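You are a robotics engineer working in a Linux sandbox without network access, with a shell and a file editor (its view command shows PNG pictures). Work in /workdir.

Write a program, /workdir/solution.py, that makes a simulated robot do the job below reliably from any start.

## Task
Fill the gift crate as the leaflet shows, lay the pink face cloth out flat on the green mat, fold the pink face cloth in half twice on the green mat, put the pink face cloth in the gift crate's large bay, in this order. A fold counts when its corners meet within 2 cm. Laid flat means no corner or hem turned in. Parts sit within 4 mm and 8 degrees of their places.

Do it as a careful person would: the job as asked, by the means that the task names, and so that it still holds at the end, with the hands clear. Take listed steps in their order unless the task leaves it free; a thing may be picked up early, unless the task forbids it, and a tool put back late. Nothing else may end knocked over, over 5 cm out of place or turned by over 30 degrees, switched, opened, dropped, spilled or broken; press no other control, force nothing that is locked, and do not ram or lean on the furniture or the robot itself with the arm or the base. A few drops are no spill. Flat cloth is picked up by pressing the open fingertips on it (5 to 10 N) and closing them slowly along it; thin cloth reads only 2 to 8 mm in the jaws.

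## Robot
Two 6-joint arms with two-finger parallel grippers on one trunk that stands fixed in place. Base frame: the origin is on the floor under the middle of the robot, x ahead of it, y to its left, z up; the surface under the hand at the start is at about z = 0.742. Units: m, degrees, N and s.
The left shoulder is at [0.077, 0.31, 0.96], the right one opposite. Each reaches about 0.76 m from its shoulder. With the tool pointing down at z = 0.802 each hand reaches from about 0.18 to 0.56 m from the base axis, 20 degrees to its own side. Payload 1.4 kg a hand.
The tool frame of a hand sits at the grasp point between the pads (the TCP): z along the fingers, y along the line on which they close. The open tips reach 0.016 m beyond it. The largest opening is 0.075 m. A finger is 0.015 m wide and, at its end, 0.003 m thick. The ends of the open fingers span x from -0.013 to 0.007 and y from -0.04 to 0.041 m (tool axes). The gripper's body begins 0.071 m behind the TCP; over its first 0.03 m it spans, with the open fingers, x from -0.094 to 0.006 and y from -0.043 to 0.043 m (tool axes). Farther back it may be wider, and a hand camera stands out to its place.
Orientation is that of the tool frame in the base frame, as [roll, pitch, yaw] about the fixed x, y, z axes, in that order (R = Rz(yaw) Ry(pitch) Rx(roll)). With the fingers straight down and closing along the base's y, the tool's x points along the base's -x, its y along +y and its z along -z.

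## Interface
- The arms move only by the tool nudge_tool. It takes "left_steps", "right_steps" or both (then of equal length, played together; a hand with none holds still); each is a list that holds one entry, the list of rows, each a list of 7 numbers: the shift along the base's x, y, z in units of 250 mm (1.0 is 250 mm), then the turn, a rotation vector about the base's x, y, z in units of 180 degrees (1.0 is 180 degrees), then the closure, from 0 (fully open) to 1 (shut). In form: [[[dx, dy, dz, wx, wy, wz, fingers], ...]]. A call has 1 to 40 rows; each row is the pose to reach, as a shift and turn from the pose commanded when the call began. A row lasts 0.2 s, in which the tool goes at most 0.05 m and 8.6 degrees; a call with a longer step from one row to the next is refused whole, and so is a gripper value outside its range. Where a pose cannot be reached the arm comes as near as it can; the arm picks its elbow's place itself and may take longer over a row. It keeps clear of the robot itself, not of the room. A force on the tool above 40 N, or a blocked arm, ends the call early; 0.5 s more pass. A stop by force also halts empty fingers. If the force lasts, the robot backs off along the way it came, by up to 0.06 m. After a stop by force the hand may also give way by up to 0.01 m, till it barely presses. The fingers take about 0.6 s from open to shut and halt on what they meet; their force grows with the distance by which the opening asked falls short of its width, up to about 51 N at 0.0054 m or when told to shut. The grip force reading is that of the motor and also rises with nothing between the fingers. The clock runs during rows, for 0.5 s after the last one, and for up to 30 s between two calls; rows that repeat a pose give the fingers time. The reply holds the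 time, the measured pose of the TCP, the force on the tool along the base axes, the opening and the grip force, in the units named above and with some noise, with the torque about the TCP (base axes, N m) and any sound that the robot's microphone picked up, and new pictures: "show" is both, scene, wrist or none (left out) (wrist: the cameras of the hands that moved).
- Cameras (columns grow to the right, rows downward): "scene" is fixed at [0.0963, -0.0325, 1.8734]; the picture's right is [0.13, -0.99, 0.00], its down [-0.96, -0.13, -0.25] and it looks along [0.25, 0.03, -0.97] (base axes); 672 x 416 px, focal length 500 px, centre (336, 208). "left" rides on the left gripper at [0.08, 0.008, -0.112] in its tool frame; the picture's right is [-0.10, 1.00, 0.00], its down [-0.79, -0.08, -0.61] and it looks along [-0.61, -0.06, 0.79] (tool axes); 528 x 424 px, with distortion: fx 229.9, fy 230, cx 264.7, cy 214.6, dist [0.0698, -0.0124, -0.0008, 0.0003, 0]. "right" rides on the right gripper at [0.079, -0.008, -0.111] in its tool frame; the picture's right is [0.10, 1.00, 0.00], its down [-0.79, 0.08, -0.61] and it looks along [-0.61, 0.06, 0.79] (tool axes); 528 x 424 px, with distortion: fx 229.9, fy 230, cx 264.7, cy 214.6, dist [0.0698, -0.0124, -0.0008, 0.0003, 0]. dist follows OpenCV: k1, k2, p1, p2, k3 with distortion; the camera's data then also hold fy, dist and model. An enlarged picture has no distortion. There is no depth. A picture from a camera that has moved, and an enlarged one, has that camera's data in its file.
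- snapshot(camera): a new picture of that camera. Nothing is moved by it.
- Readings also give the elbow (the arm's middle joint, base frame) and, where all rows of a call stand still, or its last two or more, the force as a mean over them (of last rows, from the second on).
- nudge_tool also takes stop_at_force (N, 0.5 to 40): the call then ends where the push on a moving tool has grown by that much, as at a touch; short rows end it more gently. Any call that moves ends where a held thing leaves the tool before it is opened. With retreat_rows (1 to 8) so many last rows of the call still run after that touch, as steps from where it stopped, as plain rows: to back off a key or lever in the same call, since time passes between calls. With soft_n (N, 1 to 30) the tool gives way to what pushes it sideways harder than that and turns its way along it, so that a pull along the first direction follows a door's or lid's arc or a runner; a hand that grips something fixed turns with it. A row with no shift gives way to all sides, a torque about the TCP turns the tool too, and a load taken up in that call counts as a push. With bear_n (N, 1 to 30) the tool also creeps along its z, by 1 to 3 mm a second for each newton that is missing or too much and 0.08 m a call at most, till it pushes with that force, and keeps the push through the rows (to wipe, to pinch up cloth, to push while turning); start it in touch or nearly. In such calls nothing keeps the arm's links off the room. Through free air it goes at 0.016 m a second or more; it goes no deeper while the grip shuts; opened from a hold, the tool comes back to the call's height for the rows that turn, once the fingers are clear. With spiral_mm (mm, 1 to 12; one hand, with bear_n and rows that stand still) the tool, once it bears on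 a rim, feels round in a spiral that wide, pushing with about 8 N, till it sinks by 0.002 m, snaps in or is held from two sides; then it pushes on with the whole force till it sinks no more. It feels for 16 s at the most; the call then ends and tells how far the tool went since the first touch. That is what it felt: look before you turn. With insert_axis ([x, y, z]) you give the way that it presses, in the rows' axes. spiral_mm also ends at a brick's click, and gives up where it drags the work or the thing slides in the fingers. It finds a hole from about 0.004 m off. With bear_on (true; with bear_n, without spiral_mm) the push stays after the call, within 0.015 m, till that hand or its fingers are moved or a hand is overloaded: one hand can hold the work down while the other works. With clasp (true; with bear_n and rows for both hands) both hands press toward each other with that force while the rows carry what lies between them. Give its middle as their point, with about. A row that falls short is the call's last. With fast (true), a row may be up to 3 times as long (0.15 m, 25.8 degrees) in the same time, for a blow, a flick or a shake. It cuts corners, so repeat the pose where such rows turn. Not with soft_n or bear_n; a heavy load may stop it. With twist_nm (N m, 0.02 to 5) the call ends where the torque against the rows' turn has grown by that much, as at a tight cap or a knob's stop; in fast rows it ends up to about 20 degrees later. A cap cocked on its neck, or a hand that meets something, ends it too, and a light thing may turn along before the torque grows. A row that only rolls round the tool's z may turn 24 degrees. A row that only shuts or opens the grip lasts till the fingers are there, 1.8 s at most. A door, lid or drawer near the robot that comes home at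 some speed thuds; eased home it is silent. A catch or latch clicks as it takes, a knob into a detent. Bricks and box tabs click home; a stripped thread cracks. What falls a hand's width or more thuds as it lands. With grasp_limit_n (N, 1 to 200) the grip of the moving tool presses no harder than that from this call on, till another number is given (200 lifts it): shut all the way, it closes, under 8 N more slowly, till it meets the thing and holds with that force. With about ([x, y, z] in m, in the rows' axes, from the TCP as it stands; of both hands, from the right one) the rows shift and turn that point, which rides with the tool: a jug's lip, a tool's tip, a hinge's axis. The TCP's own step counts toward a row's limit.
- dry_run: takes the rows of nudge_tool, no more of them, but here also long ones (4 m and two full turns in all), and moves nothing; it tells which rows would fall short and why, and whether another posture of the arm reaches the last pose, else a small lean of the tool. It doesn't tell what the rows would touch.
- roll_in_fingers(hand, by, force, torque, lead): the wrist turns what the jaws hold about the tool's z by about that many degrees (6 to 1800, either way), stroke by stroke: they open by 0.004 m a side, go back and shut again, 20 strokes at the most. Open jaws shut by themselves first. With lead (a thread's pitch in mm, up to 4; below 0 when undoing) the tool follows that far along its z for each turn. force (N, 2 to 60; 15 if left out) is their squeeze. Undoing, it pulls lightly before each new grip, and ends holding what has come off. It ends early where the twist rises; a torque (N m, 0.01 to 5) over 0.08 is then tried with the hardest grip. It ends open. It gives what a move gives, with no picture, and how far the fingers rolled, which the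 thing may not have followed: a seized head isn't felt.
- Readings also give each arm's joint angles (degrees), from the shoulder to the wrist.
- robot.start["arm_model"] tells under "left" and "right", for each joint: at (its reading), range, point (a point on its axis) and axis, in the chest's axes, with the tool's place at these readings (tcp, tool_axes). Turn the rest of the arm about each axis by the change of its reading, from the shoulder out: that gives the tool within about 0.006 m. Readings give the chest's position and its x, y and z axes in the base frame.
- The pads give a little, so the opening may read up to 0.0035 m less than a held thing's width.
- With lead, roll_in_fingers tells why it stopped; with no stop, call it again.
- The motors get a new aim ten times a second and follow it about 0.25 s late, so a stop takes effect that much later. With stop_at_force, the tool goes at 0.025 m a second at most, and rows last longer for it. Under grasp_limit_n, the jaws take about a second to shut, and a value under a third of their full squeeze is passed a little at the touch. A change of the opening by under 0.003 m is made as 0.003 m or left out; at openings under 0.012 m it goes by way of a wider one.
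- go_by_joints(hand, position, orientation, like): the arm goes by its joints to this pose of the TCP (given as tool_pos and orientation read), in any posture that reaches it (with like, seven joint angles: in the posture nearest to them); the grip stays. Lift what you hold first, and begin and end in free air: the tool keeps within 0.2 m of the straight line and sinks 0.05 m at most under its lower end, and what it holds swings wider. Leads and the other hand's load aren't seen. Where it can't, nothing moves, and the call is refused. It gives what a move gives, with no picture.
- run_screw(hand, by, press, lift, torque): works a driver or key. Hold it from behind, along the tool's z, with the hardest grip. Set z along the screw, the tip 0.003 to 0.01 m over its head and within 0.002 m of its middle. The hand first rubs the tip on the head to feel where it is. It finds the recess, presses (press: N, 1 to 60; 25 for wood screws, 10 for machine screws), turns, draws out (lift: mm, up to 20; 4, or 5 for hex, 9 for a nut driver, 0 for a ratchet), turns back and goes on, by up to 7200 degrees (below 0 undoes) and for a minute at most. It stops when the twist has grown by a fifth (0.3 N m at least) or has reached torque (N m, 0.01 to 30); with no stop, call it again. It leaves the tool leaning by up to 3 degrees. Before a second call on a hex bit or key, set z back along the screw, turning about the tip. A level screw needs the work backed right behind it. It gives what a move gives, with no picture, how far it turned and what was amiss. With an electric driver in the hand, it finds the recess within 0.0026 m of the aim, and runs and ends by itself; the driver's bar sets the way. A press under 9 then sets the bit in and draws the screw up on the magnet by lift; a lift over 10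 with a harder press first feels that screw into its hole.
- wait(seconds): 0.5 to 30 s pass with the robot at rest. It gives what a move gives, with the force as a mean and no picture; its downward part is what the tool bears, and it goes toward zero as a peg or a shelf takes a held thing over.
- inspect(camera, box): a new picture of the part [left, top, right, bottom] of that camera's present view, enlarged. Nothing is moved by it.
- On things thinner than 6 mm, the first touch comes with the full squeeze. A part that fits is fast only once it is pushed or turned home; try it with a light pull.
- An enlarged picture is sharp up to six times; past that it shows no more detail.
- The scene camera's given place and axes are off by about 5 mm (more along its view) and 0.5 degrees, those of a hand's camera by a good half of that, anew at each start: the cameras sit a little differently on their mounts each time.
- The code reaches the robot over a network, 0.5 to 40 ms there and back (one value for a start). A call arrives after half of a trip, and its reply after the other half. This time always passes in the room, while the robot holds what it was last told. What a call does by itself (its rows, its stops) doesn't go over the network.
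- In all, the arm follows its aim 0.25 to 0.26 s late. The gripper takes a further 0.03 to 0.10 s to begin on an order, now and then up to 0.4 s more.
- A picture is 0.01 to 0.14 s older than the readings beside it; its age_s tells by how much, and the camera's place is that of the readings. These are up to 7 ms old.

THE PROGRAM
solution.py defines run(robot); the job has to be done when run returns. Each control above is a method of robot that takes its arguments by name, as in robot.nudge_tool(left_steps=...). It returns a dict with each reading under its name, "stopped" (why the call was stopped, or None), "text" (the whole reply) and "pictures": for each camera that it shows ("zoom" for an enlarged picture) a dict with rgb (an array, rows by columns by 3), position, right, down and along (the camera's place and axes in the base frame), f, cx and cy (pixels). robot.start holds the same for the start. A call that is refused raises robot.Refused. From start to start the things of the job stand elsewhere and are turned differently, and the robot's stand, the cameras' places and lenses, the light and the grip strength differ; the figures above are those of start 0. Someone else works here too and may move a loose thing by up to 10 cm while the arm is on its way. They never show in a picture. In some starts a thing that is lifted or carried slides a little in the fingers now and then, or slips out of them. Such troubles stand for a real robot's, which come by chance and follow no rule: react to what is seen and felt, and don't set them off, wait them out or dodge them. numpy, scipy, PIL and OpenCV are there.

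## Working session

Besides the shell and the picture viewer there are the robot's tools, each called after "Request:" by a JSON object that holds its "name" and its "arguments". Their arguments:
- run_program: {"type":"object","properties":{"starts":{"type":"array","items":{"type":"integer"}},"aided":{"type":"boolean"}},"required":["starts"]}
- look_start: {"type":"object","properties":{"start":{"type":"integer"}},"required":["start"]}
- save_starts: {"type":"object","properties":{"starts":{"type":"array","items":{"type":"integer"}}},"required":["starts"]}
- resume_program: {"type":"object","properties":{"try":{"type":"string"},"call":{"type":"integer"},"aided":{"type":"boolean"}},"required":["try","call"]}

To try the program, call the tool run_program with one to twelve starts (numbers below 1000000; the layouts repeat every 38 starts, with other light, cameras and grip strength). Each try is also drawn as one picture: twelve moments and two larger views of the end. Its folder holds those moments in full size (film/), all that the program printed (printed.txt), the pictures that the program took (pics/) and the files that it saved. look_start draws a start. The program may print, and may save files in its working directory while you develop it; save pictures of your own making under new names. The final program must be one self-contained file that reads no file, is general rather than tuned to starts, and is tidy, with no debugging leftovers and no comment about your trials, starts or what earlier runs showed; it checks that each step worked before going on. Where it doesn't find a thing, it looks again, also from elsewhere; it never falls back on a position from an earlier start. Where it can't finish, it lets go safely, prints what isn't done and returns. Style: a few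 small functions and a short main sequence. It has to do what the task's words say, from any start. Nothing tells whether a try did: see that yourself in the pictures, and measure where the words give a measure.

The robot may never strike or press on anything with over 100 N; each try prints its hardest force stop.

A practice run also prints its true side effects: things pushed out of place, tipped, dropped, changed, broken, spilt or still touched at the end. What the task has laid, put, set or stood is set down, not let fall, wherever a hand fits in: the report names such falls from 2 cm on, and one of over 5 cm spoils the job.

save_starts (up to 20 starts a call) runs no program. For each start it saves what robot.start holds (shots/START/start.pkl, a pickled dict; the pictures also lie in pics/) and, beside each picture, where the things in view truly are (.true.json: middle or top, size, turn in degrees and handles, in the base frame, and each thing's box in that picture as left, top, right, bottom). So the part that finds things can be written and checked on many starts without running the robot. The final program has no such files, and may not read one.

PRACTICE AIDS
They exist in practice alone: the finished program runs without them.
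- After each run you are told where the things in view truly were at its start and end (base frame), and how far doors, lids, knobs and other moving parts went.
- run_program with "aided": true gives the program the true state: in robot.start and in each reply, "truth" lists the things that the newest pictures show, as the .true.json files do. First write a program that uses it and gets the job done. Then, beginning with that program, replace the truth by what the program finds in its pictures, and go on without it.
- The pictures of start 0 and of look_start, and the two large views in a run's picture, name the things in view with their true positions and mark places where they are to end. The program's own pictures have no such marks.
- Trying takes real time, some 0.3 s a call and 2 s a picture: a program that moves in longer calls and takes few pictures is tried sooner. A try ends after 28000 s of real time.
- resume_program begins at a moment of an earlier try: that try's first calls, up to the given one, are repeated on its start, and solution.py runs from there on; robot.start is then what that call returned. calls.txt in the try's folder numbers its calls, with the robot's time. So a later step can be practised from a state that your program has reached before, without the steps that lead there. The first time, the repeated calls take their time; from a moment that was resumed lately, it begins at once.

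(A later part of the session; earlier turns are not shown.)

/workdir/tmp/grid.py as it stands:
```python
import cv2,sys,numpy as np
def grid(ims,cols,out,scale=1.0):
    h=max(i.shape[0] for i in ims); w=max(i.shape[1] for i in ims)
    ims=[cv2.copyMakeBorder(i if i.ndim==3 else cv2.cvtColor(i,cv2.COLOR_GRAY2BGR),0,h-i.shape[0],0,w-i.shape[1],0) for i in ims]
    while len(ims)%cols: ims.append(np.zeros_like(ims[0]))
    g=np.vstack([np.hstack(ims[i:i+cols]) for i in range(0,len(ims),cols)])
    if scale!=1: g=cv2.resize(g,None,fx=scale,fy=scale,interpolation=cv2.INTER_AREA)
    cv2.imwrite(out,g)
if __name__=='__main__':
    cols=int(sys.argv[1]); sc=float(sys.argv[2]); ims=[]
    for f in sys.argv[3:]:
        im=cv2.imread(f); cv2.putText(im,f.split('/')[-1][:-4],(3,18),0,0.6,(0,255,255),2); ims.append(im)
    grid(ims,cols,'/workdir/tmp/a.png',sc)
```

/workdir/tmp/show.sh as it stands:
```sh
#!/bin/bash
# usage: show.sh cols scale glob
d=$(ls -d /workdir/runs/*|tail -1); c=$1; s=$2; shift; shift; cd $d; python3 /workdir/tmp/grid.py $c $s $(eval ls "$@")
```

Request:
{"name": "run_program", "arguments": {"starts": [5], "aided": true}}

```text
start 5: the program crashed; ended at 34 s after 26 calls; force stops 0; side effects: none; picture: runs/009_start5/film.png
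truly, at the start (base frame, m): soap dish middle [0.307, 0.153, 0.753], turned -20.0 degrees; round soap middle [0.422, 0.217, 0.752], turned 49.0 degrees; bath oil vial middle [0.338, 0.242, 0.776], turned 86.0 degrees; salt jar middle [0.566, 0.221, 0.773], turned 124.0 degrees; pink face cloth middle [0.436, -0.08, 0.763], its own corners [[0.425, -0.007, 0.746], [0.382, -0.103, 0.745], [0.491, -0.207, 0.745], [0.482, 0.011, 0.747]], 34% lying open; green mat top [0.433, -0.075, 0.742], turned 90.0 degrees; gift crate's large bay top [0.452, -0.4, 0.745], turned 90.0 degrees; green cap middle [0.311, 0.309, 0.753], turned -90.0 degrees; yellow cap middle [0.353, 0.309, 0.753], turned -90.0 degrees; pink cap middle [0.394, 0.309, 0.753], turned -90.0 degrees; pink cap middle [0.311, 0.35, 0.753], turned -90.0 degrees; yellow cap middle [0.353, 0.35, 0.753], turned -90.0 degrees; green cap middle [0.394, 0.35, 0.753], turned -90.0 degrees; cap tray middle [0.353, 0.35, 0.744], turned -90.0 degrees; yellow cap middle [0.311, 0.392, 0.753], turned -90.0 degrees; green cap middle [0.353, 0.392, 0.753], turned -90.0 degrees
truly, at the end (base frame, m): soap dish middle [0.307, 0.153, 0.753], turned -20.0 degrees; round soap middle [0.422, 0.217, 0.752], turned 49.0 degrees; bath oil vial middle [0.338, 0.242, 0.776], turned 86.0 degrees; salt jar middle [0.566, 0.221, 0.773], turned 124.0 degrees; pink face cloth middle [0.436, -0.08, 0.763], its own corners [[0.425, -0.007, 0.746], [0.382, -0.103, 0.745], [0.491, -0.207, 0.745], [0.482, 0.011, 0.747]], 34% lying open; green mat top [0.433, -0.075, 0.742], turned 90.0 degrees; gift crate's large bay top [0.452, -0.4, 0.745], turned 90.0 degrees; yellow cap middle [0.311, 0.392, 0.753], turned -90.0 degrees; green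 cap middle [0.353, 0.392, 0.753], turned -90.0 degrees; pink cap middle [0.311, 0.35, 0.753], turned -90.0 degrees; pink cap middle [0.394, 0.392, 0.753], turned -90.0 degrees; yellow cap middle [0.353, 0.35, 0.753], turned -90.0 degrees; lip balm display middle [0.463, 0.55, 0.782], turned -90.0 degrees; cap tray middle [0.353, 0.35, 0.744], turned -90.0 degrees; green cap middle [0.311, 0.309, 0.753], turned -90.0 degrees; green cap middle [0.394, 0.35, 0.753], turned -90.0 degrees
truly, parts that move: brown soap box left front ear turns from 90 (shut) to 0 (open) degrees: 0 at the start, 0 to 0 on the way, 0 at the end; brown soap box left side turns from 90 (shut) to 0 (open) degrees: 0 at the start, 0 to 0 on the way, 0 at the end; brown soap box inner wall turns from 90 (shut) to 0 (open) degrees: 0 at the start, 0 to 0 on the way, 0 at the end; brown soap box front wall turns from 90 (shut) to 0 (open) degrees: -0 at the start, -0 to -0 on the way, -0 at the end; brown soap box left back ear turns from 90 (shut) to 0 (open) degrees: 0 at the start, 0 to 0 on the way, 0 at the end; brown soap box wall top turns from 90 (shut) to 0 (open) degrees: 0 at the start, 0 to 0 on the way, 0 at the end
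Traceback (most recent call last):
  File "solution.py", line 763, in run
    rig=start_rig(robot); L,R=rig.arms; save_state(rig,'cal')
                                        ~~~~~~~~~~^^^^^^^^^^^
  File "solution.py", line 727, in save_state
    rb=rig.robot; rig.robot=None; pickle.dump(({k:v for k,v in rig.__dict__.items()},extra),open(f'{name}.pkl','wb')); rig.robot=rb; log('STATE',name,'call',rb.n)
                                  ~~~~~~~~~~~^^^^^^^^^^^^^^^^^^^^^^^^^^^^^^^^^^^^^^^^^^^^^^^^^^^^^^^^^^^^^^^^^^^^^^^^
_pickle.PicklingError: Can't pickle <class '<run_path>.Arm'>: import of module '<run_path>' failed
```

```bash
cd /workdir; cat $(ls -d runs/*|tail -1)/log.txt; tmp/show.sh 3 0.65 'pics/*zoom.png | tail -n +5'
```

```text
left 218 1.0 [0.7, -15.7, -3.4] [1.3 0.  1. ] [2.2, -3.9, -3.3]
left 212 1.0 [-4.2, -0.2, 0.8] [-0.5 -2.   0.2] [2.2, -3.8, -3.1]
left 172 0.93 [1.2, 2.2, -1.3] [ 0.1 -0.7  0.2] [2.1, -3.8, -3.2]
right 197 0.92 [-1.2, -5.9, 4.0] [-0.6 -4.4  4.5] [-0.3, -0.4, 3.7]
right 204 0.93 [0.1, -1.2, -3.9] [-1.8  1.6  1.6] [-0.3, -0.4, 3.7]
right 205 1.0 [-2.8, -5.2, -4.0] [-0.4  0.3  0.3] [-0.4, -0.6, 3.6]
```

View /workdir/tmp/a.png

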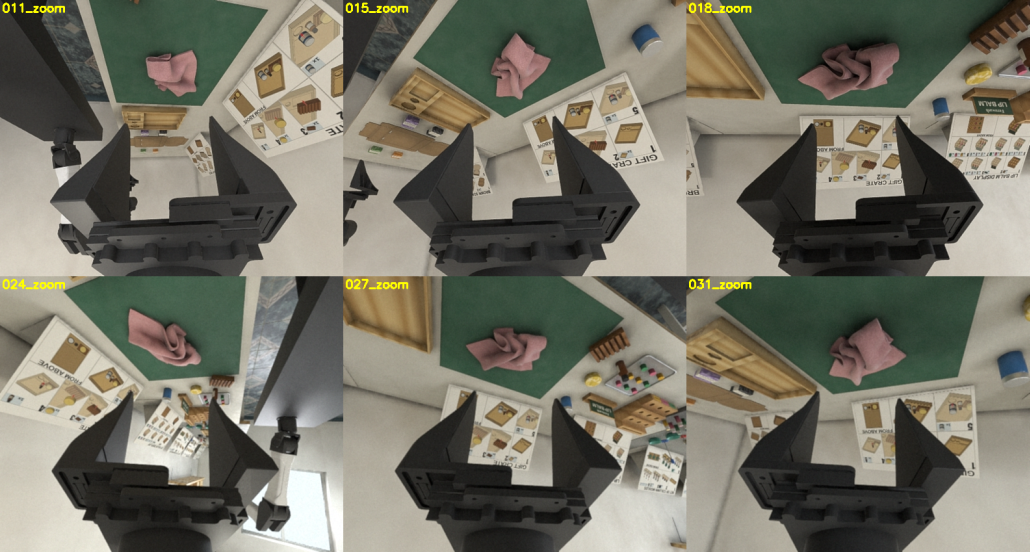

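```bash
cd /workdir; ls -la . src dev tmp runs; wc -l src/* dev/*
```

```text
.:
total 88
drwxr-xr-x 10 agent agent  4096 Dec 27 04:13 .
drwxr-xr-x 22 root  root   4096 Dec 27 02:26 ..
drwxr-xr-x  2 agent agent  4096 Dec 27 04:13 __pycache__
drwxr-xr-x  2 agent agent  4096 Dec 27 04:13 dev
-rwxr-xr-x  1 agent agent   141 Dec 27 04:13 mk.sh
drwxr-xr-x  2 agent agent  4096 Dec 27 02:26 pics
drwxr-xr-x 11 agent agent  4096 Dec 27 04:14 runs
drwxr-xr-x 40 agent agent  4096 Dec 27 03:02 shots
-rw-r--r--  1 agent agent 36902 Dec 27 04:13 solution.py
drwxr-xr-x  2 agent agent  4096 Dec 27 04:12 src
drwxr-xr-x  3 agent agent  4096 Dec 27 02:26 start0
drwxr-xr-x  2 agent agent  4096 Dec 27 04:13 tmp

dev:
total 40
drwxr-xr-x  2 agent agent 4096 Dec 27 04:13 .
drwxr-xr-x 10 agent agent 4096 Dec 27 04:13 ..
-rw-r--r--  1 agent agent 2971 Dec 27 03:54 base.py
-rw-r--r--  1 agent agent 1620 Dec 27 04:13 cl.py
-rw-r--r--  1 agent agent 1519 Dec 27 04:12 dbg.py
-rw-r--r--  1 agent agent 1534 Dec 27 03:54 e1.py
-rw-r--r--  1 agent agent 1063 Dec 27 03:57 e2.py
-rw-r--r--  1 agent agent  737 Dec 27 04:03 e3.py
-rw-r--r--  1 agent agent  703 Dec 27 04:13 e4.py
-rw-r--r--  1 agent agent 1888 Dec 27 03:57 kin.py

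runs:
total 44
drwxr-xr-x 11 agent agent 4096 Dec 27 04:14 .
drwxr-xr-x 10 agent agent 4096 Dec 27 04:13 ..
drwxr-xr-x  3 agent agent 4096 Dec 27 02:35 002_start1
drwxr-xr-x  4 agent agent 4096 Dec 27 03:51 004_start14
drwxr-xr-x  4 agent agent 4096 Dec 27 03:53 005_start0
drwxr-xr-x  4 agent agent 4096 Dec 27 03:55 006_start0
drwxr-xr-x  4 agent agent 4096 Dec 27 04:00 007_start15
drwxr-xr-x  4 agent agent 4096 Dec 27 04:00 007_start17
drwxr-xr-x  4 agent agent 4096 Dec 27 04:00 007_start9
drwxr-xr-x  4 agent agent 4096 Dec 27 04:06 008_start5
drwxr-xr-x  4 agent agent 4096 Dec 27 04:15 009_start5

src:
total 44
drwxr-xr-x  2 agent agent  4096 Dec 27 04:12 .
drwxr-xr-x 10 agent agent  4096 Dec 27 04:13 ..
-rw-r--r--  1 agent agent  2695 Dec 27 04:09 a_geometry.py
-rw-r--r--  1 agent agent  7346 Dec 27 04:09 b_view.py
-rw-r--r--  1 agent agent  7563 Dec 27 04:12 c_arm.py
-rw-r--r--  1 agent agent 15456 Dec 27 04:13 d_rig.py

tmp:
total 17980
drwxr-xr-x  2 agent agent    4096 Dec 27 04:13 .
drwxr-xr-x 10 agent agent    4096 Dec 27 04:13 ..
-rw-r--r--  1 agent agent  880103 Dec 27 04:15 a.png
-rw-r--r--  1 agent agent    2662 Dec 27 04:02 cal.py
-rw-r--r--  1 agent agent    3189 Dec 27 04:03 cal2.py
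-rw-r--r--  1 agent agent    2196 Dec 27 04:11 cal3.py
-rw-r--r--  1 agent agent    2004 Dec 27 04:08 col.py
-rw-r--r--  1 agent agent     997 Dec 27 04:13 fake.py
-rw-r--r--  1 agent agent    2307 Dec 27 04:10 finger.py
-rw-r--r--  1 agent agent     760 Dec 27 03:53 grid.py
-rw-r--r--  1 agent agent 2789147 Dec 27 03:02 m0.png
-rw-r--r--  1 agent agent 2758358 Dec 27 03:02 m12.png
-rw-r--r--  1 agent agent 2777061 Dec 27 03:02 m18.png
-rw-r--r--  1 agent agent 2734294 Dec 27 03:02 m24.png
-rw-r--r--  1 agent agent 2770819 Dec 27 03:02 m30.png
-rw-r--r--  1 agent agent  866489 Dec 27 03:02 m36.png
-rw-r--r--  1 agent agent 2763874 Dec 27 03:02 m6.png
-rw-r--r--  1 agent agent     477 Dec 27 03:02 mont.py
-rw-r--r--  1 agent agent    3336 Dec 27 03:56 pnp.py
-rwxr-xr-x  1 agent agent     165 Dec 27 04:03 show.sh
-rw-r--r--  1 agent agent     997 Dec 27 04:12 t.py
-rw-r--r--  1 agent agent    1221 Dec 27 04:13 t2.py
-rw-r--r--  1 agent agent    1011 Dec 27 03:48 tab.py
   92 src/a_geometry.py
  172 src/b_view.py
  149 src/c_arm.py
  294 src/d_rig.py
   60 dev/base.py
   26 dev/cl.py
   28 dev/dbg.py
   19 dev/e1.py
   20 dev/e2.py
   13 dev/e3.py
   12 dev/e4.py
   37 dev/kin.py
  922 total
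```

```bash
cd /workdir; cat src/a_geometry.py src/b_view.py src/c_arm.py
```

```text
"""Fill the gift crate, then spread the face cloth, fold it twice and lay it in the crate's large bay."""
import itertools
import time
from dataclasses import dataclass, field

import cv2
import numpy as np
from scipy import ndimage
from scipy.optimize import least_squares
from scipy.spatial.transform import Rotation

TABLE_Z, MAT_Z = 0.740, 0.742
MAT_SIZE = np.array([0.376, 0.406])
UP = np.array([0.0, 0.0, 1.0])
TIP = 0.016  # from the grasp point to the fingertips
OPEN = 0.075


class Trouble(Exception):
    """A step cannot be finished."""


# ---------------------------------------------------------------- geometry

def rot(vector):
    return cv2.Rodrigues(np.asarray(vector, float))[0]


def rotvec(matrix):
    return Rotation.from_matrix(matrix).as_rotvec()


def spin(degrees):
    return rot(np.radians(degrees) * UP)


def unit(v):
    return v / (np.linalg.norm(v, axis=-1, keepdims=True) + 1e-12)


def length(v):
    return np.linalg.norm(v, axis=-1)


def wrap(degrees, period=360.0):
    return (degrees + period / 2) % period - period / 2


def bearing(v):
    return np.degrees(np.arctan2(v[1], v[0]))


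def heading(degrees):
    return np.array([np.cos(np.radians(degrees)), np.sin(np.radians(degrees))])


def at(xy, z):
    """Points of the plane at height z."""
    xy = np.asarray(xy, float)[..., :2]
    return np.concatenate([xy, np.broadcast_to(z, xy.shape[:-1])[..., None]], -1)


def fingers_down(yaw, lean=0.0):
    """Tool axes with the jaws level, the camera behind as seen along yaw, and the fingers leaning ahead."""
    return spin(yaw) @ rot([0, -np.radians(lean), 0]) @ np.diag([-1.0, 1.0, -1.0])


def rectangle(size, centre=(0, 0), yaw=0.0):
    """Corners, counterclockwise."""
    return np.array([[-1, -1], [1, -1], [1, 1], [-1, 1]]) * np.asarray(size) / 2 @ spin(yaw)[:2, :2].T + centre


def polyline(corners, count, closed=True):
    """Points along the sides of a polygon, each with its direction: an array (n, 2, 3)."""
    ends = np.roll(corners, -1, 0) if closed else corners[1:]
    steps = (np.arange(count)[:, None] + 1) / (count + 1)
    return np.concatenate([np.stack([a + steps * (b - a), np.tile(unit(b - a), (count, 1))], 1)
                           for a, b in zip(corners, ends)])


def ring(centre, radius, count, first=0.0, last=360.0):
    """Points of a level circle, counterclockwise, each with its direction."""
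    a = np.radians(first + (last - first) * (np.arange(count) + 0.5) / count)
    out = np.stack([np.cos(a), np.sin(a), 0 * a], 1)
    return np.stack([centre + radius * out, np.cross(UP, out)], 1)


def placed(edges, position, axes):
    moved = edges @ axes.T
    moved[:, 0] += position
    return moved


# ---------------------------------------------------------------- pictures

@dataclass
class View:
    """A picture without distortion, its camera's pose, and how far that pose can be trusted."""
    rgb: np.ndarray
    position: np.ndarray
    axes: np.ndarray
    f: float
    centre: np.ndarray
    white: np.ndarray = None
    hidden: np.ndarray = None
    doubt: np.ndarray = None

    def project(self, points):
        local = (np.asarray(points) - self.position) @ self.axes
        return self.centre + self.f * local[..., :2] / np.maximum(local[..., 2:], 1e-3)

    def rays(self, pixels):
        return at((np.asarray(pixels) - self.centre) / self.f, 1.0) @ self.axes.T

    def on_plane(self, pixels, z):
        rays = self.rays(pixels)
        return self.position + rays * (z - self.position[2]) / np.minimum(rays[..., 2:], -1e-3)

    def sample(self, image, pixels):
        """The image's values at these pixels, of any shape."""
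        flat = np.clip(pixels.reshape(-1, 2), -9, 9999).astype(np.float32)
        rows = np.resize(flat, (-(-len(flat) // 512), 512, 2))
        values = cv2.remap(image, rows, None, cv2.INTER_LINEAR, borderMode=cv2.BORDER_REPLICATE)
        return values.reshape(-1, *image.shape[2:])[:len(flat)].reshape(*pixels.shape[:-1], *image.shape[2:])

    def shows(self, pixels):
        inside = ((pixels > 1) & (pixels < np.array(self.rgb.shape[1::-1]) - 2)).all(-1)
        return inside & (self.sample(self.hidden, pixels) == 0)

    def tint(self, rgb):
        """Log red/green, log blue/green and log brightness, all relative to the table."""
        return log_colour(rgb) - self.white

    def shifted(self, twist, pivot):
        turn = rot(twist[3:])
        return View(self.rgb, pivot + twist[:3] + turn @ (self.position - pivot), turn @ self.axes,
                    self.f, self.centre, self.white, self.hidden, self.doubt)


def log_colour(rgb):
    r, g, b = np.moveaxis(np.log(np.maximum(rgb, 0) + 4), -1, 0)
    return np.stack([r - g, b - g, g], -1)


def table_white(rgb, last):
    """The colour of the table: the bright, nearly grey part of a picture. Without one, the last known tint."""
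    colour = log_colour(rgb[::4, ::4]).reshape(-1, 3)
    reach = 0.2 if last is None else 0.09
    tint = np.array([0.05, -0.11]) if last is None else last[:2]
    grey = colour[(length(colour[:, :2] - tint) < reach) & (colour[:, 2] > np.percentile(colour[:, 2], 60))
                  & (colour[:, 2] > 4.4) & (colour[:, 2] < 5.5)]
    if len(grey) > 0.04 * len(colour):
        return np.median(grey, 0)
    return np.r_[tint, 5.0 if last is None else last[2]]


def ramp(value, zero, one):
    return np.clip((value - zero) / (one - zero), 0, 1)


def is_green(c):
    return ramp(c[..., 0], -0.1, -0.2) * ramp(c[..., 1], 0.12, 0.04)


def is_pink(c):
    return ramp(c[..., 0], 0.08, 0.16) * ramp(c[..., 1] + 0.2 * c[..., 0], -0.04, 0.02)


def is_table(c):
    return ramp(length(c[..., :2]), 0.16, 0.1) * ramp(c[..., 2], -0.9, -0.6)


@dataclass
class Fit:
    """Parameters that lay an outline on a picture's edges."""
    x: np.ndarray
    information: np.ndarray
    seen: np.ndarray
    met: np.ndarray

    @property
    def share(self):
        return self.met.sum() / max(self.seen.sum(), 1)


def edge_profiles(view, pixels, normals, reach, judge):
    """How much each place along each normal looks like the wanted edge: (n, 2 * reach + 1)."""
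    steps = np.arange(-reach - 4, reach + 5)
    line = pixels[:, None] + steps[:, None] * normals[:, None]
    side = normals[:, None, ::-1] * [1, -1]
    rgb = np.mean([view.sample(view.rgb, line + k * side) for k in (-2, -1, 0, 1, 2)], 0)
    rgb = ndimage.gaussian_filter1d(rgb, 0.7, axis=1)
    inside, outside = rgb[:, :-8], rgb[:, 8:]
    slope = length(rgb[:, 5:-3] - rgb[:, 3:-5]) / length(inside + outside + 20)
    visible = view.shows(line)
    visible = visible[:, :-8] & visible[:, 8:]
    return slope * judge(view.tint(inside), view.tint(outside)) * visible, visible[:, reach]


def fit_outline(view, outline, doubt, judge, contrast=0.03):
    """Lay outline(x) on the picture's edges, for x of about zero with the covariance doubt.

    outline(x) gives pairs of pixels, a point and its neighbour along the edge, with the inside to the left.
    judge(inside, outside) weighs an edge by the colours on its sides.
    """
    root = np.linalg.cholesky(doubt)
    size = len(doubt)

    def linearise(z):
        pairs = outline(root @ z)
        normals = unit(pairs[:, 1] - pairs[:, 0])[:, ::-1] * [-1, 1]
        slopes = [((outline(root @ (z + 0.01 * e))[:, 0] - pairs[:, 0]) * normals).sum(1) * 100 for e in np.eye(size)]
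        return pairs[:, 0], normals, np.array(slopes).T

    z = np.zeros(size)
    pixels, normals, slopes = linearise(z)
    usable = view.shows(pixels)
    if not usable.any():
        return Fit(z, np.zeros((size, size)), usable, usable)
    reach = int(np.clip(3 * np.percentile(length(slopes[usable]), 80), 6, 90))
    strength = np.tanh(edge_profiles(view, pixels, normals, reach, judge)[0] / (2 * contrast))
    z = search_profiles(strength, slopes)
    for reach in (6, 4, 3):
        pixels, normals, slopes = linearise(z)
        strength, seen = edge_profiles(view, pixels, normals, reach, judge)
        peak = strength[:, 1:-1].argmax(1) + 1
        before, best, after = (strength[np.arange(len(peak)), peak + k] for k in (-1, 0, 1))
        offset = peak - reach + np.clip((after - before) / (4 * best - 2 * (after + before) + 1e-9), -1, 1)
        trust = ramp(best, 0.4 * contrast, contrast) * (best >= np.maximum(before, after))
        step = np.zeros(size)
        for _ in range(6):
            miss = offset - slopes @ step
            weight = trust / (1 + (miss / (reach / 4)) ** 2) ** 2
            information = slopes.T @ (weight[:, None] * slopes) / 2
            step = np.linalg.solve(information + np.eye(size), slopes.T @ (weight * offset) / 2 - z)
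        z = z + step
    inverse = np.linalg.inv(root)
    return Fit(root @ z, inverse.T @ information @ inverse, seen, seen & (trust > 0.5) & (abs(miss) < 1.5))


def search_profiles(strength, slopes):
    """The parameters (in standard deviations) under which most points lie on edges, by a narrowing random search."""
    random = np.random.default_rng(0)
    count, size = slopes.shape
    reach = strength.shape[1] // 2
    live = strength.max(1) > 0.2
    if live.sum() < 3:
        return np.zeros(size)
    strength, slopes = strength[live], slopes[live]
    tries = random.normal(size=(3000, size)) * 1.3
    for blur in np.geomspace(max(reach / 6, 1.5), 0.8, 8):
        wide = ndimage.gaussian_filter1d(ndimage.maximum_filter1d(strength, 2 * int(blur) + 1), blur / 2)
        wide[:, [0, -1]] = 0
        index = np.clip(np.rint(tries @ slopes.T).astype(int) + reach, 0, 2 * reach)
        score = wide[np.arange(len(wide)), index].sum(1) - 0.004 * len(wide) * (tries ** 2).sum(1)
        best = tries[np.argsort(-score)[:100]]
        jitter = np.linalg.inv(np.eye(size) * 4 + slopes.T @ slopes / len(slopes) * size / blur ** 2)
        tries = np.concatenate([best, np.repeat(best, 14, 0) + random.multivariate_normal(np.zeros(size), jitter, 1400)])
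    return best[0]


def pixel_pairs(view, edges):
    return view.project(np.stack([edges[:, 0], edges[:, 0] + 0.001 * edges[:, 1]], 1))


# ---------------------------------------------------------------- arms

JOINTS = [0, 1, 3, 4, 5, 6]  # the third reading belongs to no joint
UPPER_ARM, FOREARM, WRIST, HAND, HAND_OFFSET, ELBOW_STRAIGHT = 0.2638, 0.2522, 0.0743, 0.165, 0.0441, 13.6
CAMERA = np.array([0.08, 0.0, -0.112])
FINGER_EDGE = np.array([[0.0056, 0.0080, -0.012], [0.0056, 0.0055, 0.002], [0.0056, 0.0030, 0.016],
                        [0.0056, 0.0006, 0.016], [-0.0018, -0.0002, 0.016], [-0.022, 0.0007, 0.0]])
FINGER_BASE = np.array([[0.0056, 0.024, -0.05], [0.0056, 0.027, -0.065], [0.0056, 0.0, -0.065], [-0.08, 0.0, -0.05]])
PALM = np.array(list(itertools.product((-0.094, 0.006), (-0.048, 0.048), (-0.06, -0.15))))


def both_fingers(points, gap):
    one = points + [0, gap / 2, 0]
    return one, one * [1, -1, 1]


class Arm:
    """Kinematics and the latest readings of one arm."""

    def __init__(self, name, start):
        model, chest = start["arm_model"][name], np.array(start["chest position"])
        self.name, self.side = name, 1 if name == "left" else -1
        self.zero, self.limits = np.array(model["at"]), np.array(model["range"])
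        self.points, self.axes = np.array(model["point"]) + chest, np.array(model["axis"], float)
        self.home = np.array(model["tcp"]) + chest, np.array(model["tool_axes"]).T
        self.base = at(self.points[0], self.points[1, 2])
        self.opening = OPEN
        self.finger_fits = [(np.zeros(3), np.eye(3) / 0.003 ** 2)]
        self.read(start)
        camera = start["pictures"][name]
        self.mount = (self.turn.T @ (camera["position"] - self.position),
                      self.turn.T @ np.stack([camera["right"], camera["down"], camera["along"]], 1))

    def read(self, reply):
        self.position = np.array(reply[self.name + "_tool_pos"])
        self.turn = Rotation.from_euler("xyz", reply[self.name + "_orientation"], degrees=True).as_matrix()
        self.joints = np.array(reply[self.name + "_joint angles"])
        self.gap = reply[self.name + "_finger_gap"]
        self.force = np.array(reply.get(self.name + "_mean force", reply[self.name + "_ft_force"]))

    @property
    def finger_offset(self):
        """Where the fingers are seen by the hand's camera, against where they should be (tool axes)."""
        return np.linalg.solve(sum(w for _, w in self.finger_fits), sum(w @ x for x, w in self.finger_fits))

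    def forward(self, joints):
        """The tool's position and axes, and a point and the axis of each joint."""
        turn, shift, lines = np.eye(3), np.zeros(3), []
        for i in JOINTS:
            lines.append((turn @ self.points[i] + shift, turn @ self.axes[i]))
            step = rot(self.axes[i] * np.radians(joints[i] - self.zero[i]))
            turn, shift = turn @ step, shift + turn @ (self.points[i] - step @ self.points[i])
        return turn @ self.home[0] + shift, turn @ self.home[1], lines

    def inverse(self, position, turn):
        """Joint angles for a pose; beyond reach the elbow's angle falls below straight."""
        along = turn[:, 2]
        wrist = position - HAND * along - HAND_OFFSET * turn[:, 0] - self.base
        out = unit(at(wrist, 0.0))
        pitch = np.arctan2(along @ out, along[2]) % (2 * np.pi)
        r, h = wrist @ out - 0.02 - WRIST * np.sin(pitch), wrist[2] - WRIST * np.cos(pitch)
        cosine = np.clip((r * r + h * h - UPPER_ARM ** 2 - FOREARM ** 2) / (2 * UPPER_ARM * FOREARM), -1, None)
        bend = np.arccos(min(cosine, 1))
        shoulder = np.degrees(np.arctan2(r, h) - np.arctan2(FOREARM * np.sin(bend), UPPER_ARM + FOREARM * np.cos(bend)))
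        elbow = np.degrees(bend) + ELBOW_STRAIGHT - 60 * max(cosine - 1, 0)
        yaw_axis = np.cos(pitch) * out - np.sin(pitch) * UP
        roll = np.degrees(np.arctan2(np.cross(yaw_axis, turn[:, 0]) @ along, yaw_axis @ turn[:, 0]))
        swing = np.degrees(np.arcsin(np.clip(along @ np.cross(UP, out), -1, 1)))
        return np.array([-self.side * bearing(out), shoulder, 0, elbow, np.degrees(pitch) - shoulder - elbow,
                         90 + self.side * swing, -self.side * roll])

    def slack(self, position, turn):
        """Degrees left to the nearest joint limit or to a stretched elbow; below zero the pose is out of reach."""
        joints = self.inverse(position, turn)
        room = np.minimum(joints - self.limits[:, 0], self.limits[:, 1] - joints)[JOINTS]
        return min(room.min(), (joints[3] - ELBOW_STRAIGHT - 6) / 2)

    def outward(self, xy):
        return bearing(np.asarray(xy)[:2] - self.base[:2])

    def distance(self, xy):
        return length(np.asarray(xy)[:2] - self.base[:2])


def twist_columns(lines, pivot):
    return np.array([np.r_[np.cross(axis, pivot - point), axis] for point, axis in lines]).T


@dataclass
class Stance:
    """How the unknown errors move one camera in one posture. Twists are a shift of the pivot and a turn."""
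    camera: str
    joints: np.ndarray
    shared: np.ndarray
    own: np.ndarray
    play: np.ndarray

    @staticmethod
    def of(camera, pivot, arm=None, joints=np.zeros(7)):
        slide = np.eye(6)[:, :2] * 0.012
        shared = np.c_[slide, twist_columns([([0.4, 0, MAT_Z], UP)], pivot) * 0.02]
        if arm is None:
            return Stance(camera, joints, shared, np.diag([0.006] * 3 + [0.009] * 3), np.diag([1e-4] * 6))
        _, turn, lines = arm.forward(joints)
        jacobian = twist_columns(lines, pivot)
        mount = np.kron(np.diag([0.007, 0.03]), turn)
        return Stance(camera, joints, shared, np.c_[mount, jacobian * 0.025, np.eye(6)[:, :3] * 0.003],
                      jacobian * np.radians([0.35, 0.35, 0.45, 0.6, 0.7, 0.9]))

    def covariance(self, other):
        common = self.shared @ other.shared.T
        if self.camera != other.camera:
            return common
        apart = length(self.joints - other.joints)
        alike = 1.5 * np.exp(-0.5 * (apart / 60) ** 2) + 0.25 * np.exp(-apart / 6)
        return common + self.own @ other.own.T + alike * self.play @ other.play.T


class Calibration:
    """Learns from pictures of known things how far the cameras are from where they are read (a Gaussian process)."""

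    def __init__(self):
        self.records, self.gram, self.weights = [], np.zeros((0, 0)), np.zeros(0)

    def cross(self, stance):
        blocks = [stance.covariance(old) @ root.T for old, root, _ in self.records]
        return np.concatenate(blocks, 1) if blocks else np.zeros((6, 0))

    def twist(self, stance):
        return self.cross(stance) @ self.weights

    def doubt(self, stance):
        cross = self.cross(stance)
        known = cross @ np.linalg.solve(self.gram, cross.T)
        return stance.covariance(stance) - known + 0.06 * stance.play @ stance.play.T + 1e-8 * np.eye(6)

    def learn(self, stance, correction, information):
        """Take in a fit that corrected twist(stance), made with doubt(stance) as its prior."""
        values, vectors = np.linalg.eigh(information)
        root = (vectors * np.sqrt(np.maximum(values, 1.0))).T
        measured = root @ self.twist(stance) + root @ correction + np.linalg.solve(
            root.T, np.linalg.solve(self.doubt(stance), correction))
        cross = root @ self.cross(stance)
        own = root @ (stance.covariance(stance) + 0.03 * stance.play @ stance.play.T) @ root.T + np.eye(6)
        self.gram = np.block([[self.gram, cross.T], [cross, own]])
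        self.records.append((stance, root, measured))
        self.weights = np.linalg.solve(self.gram, np.concatenate([m for _, _, m in self.records]))
```

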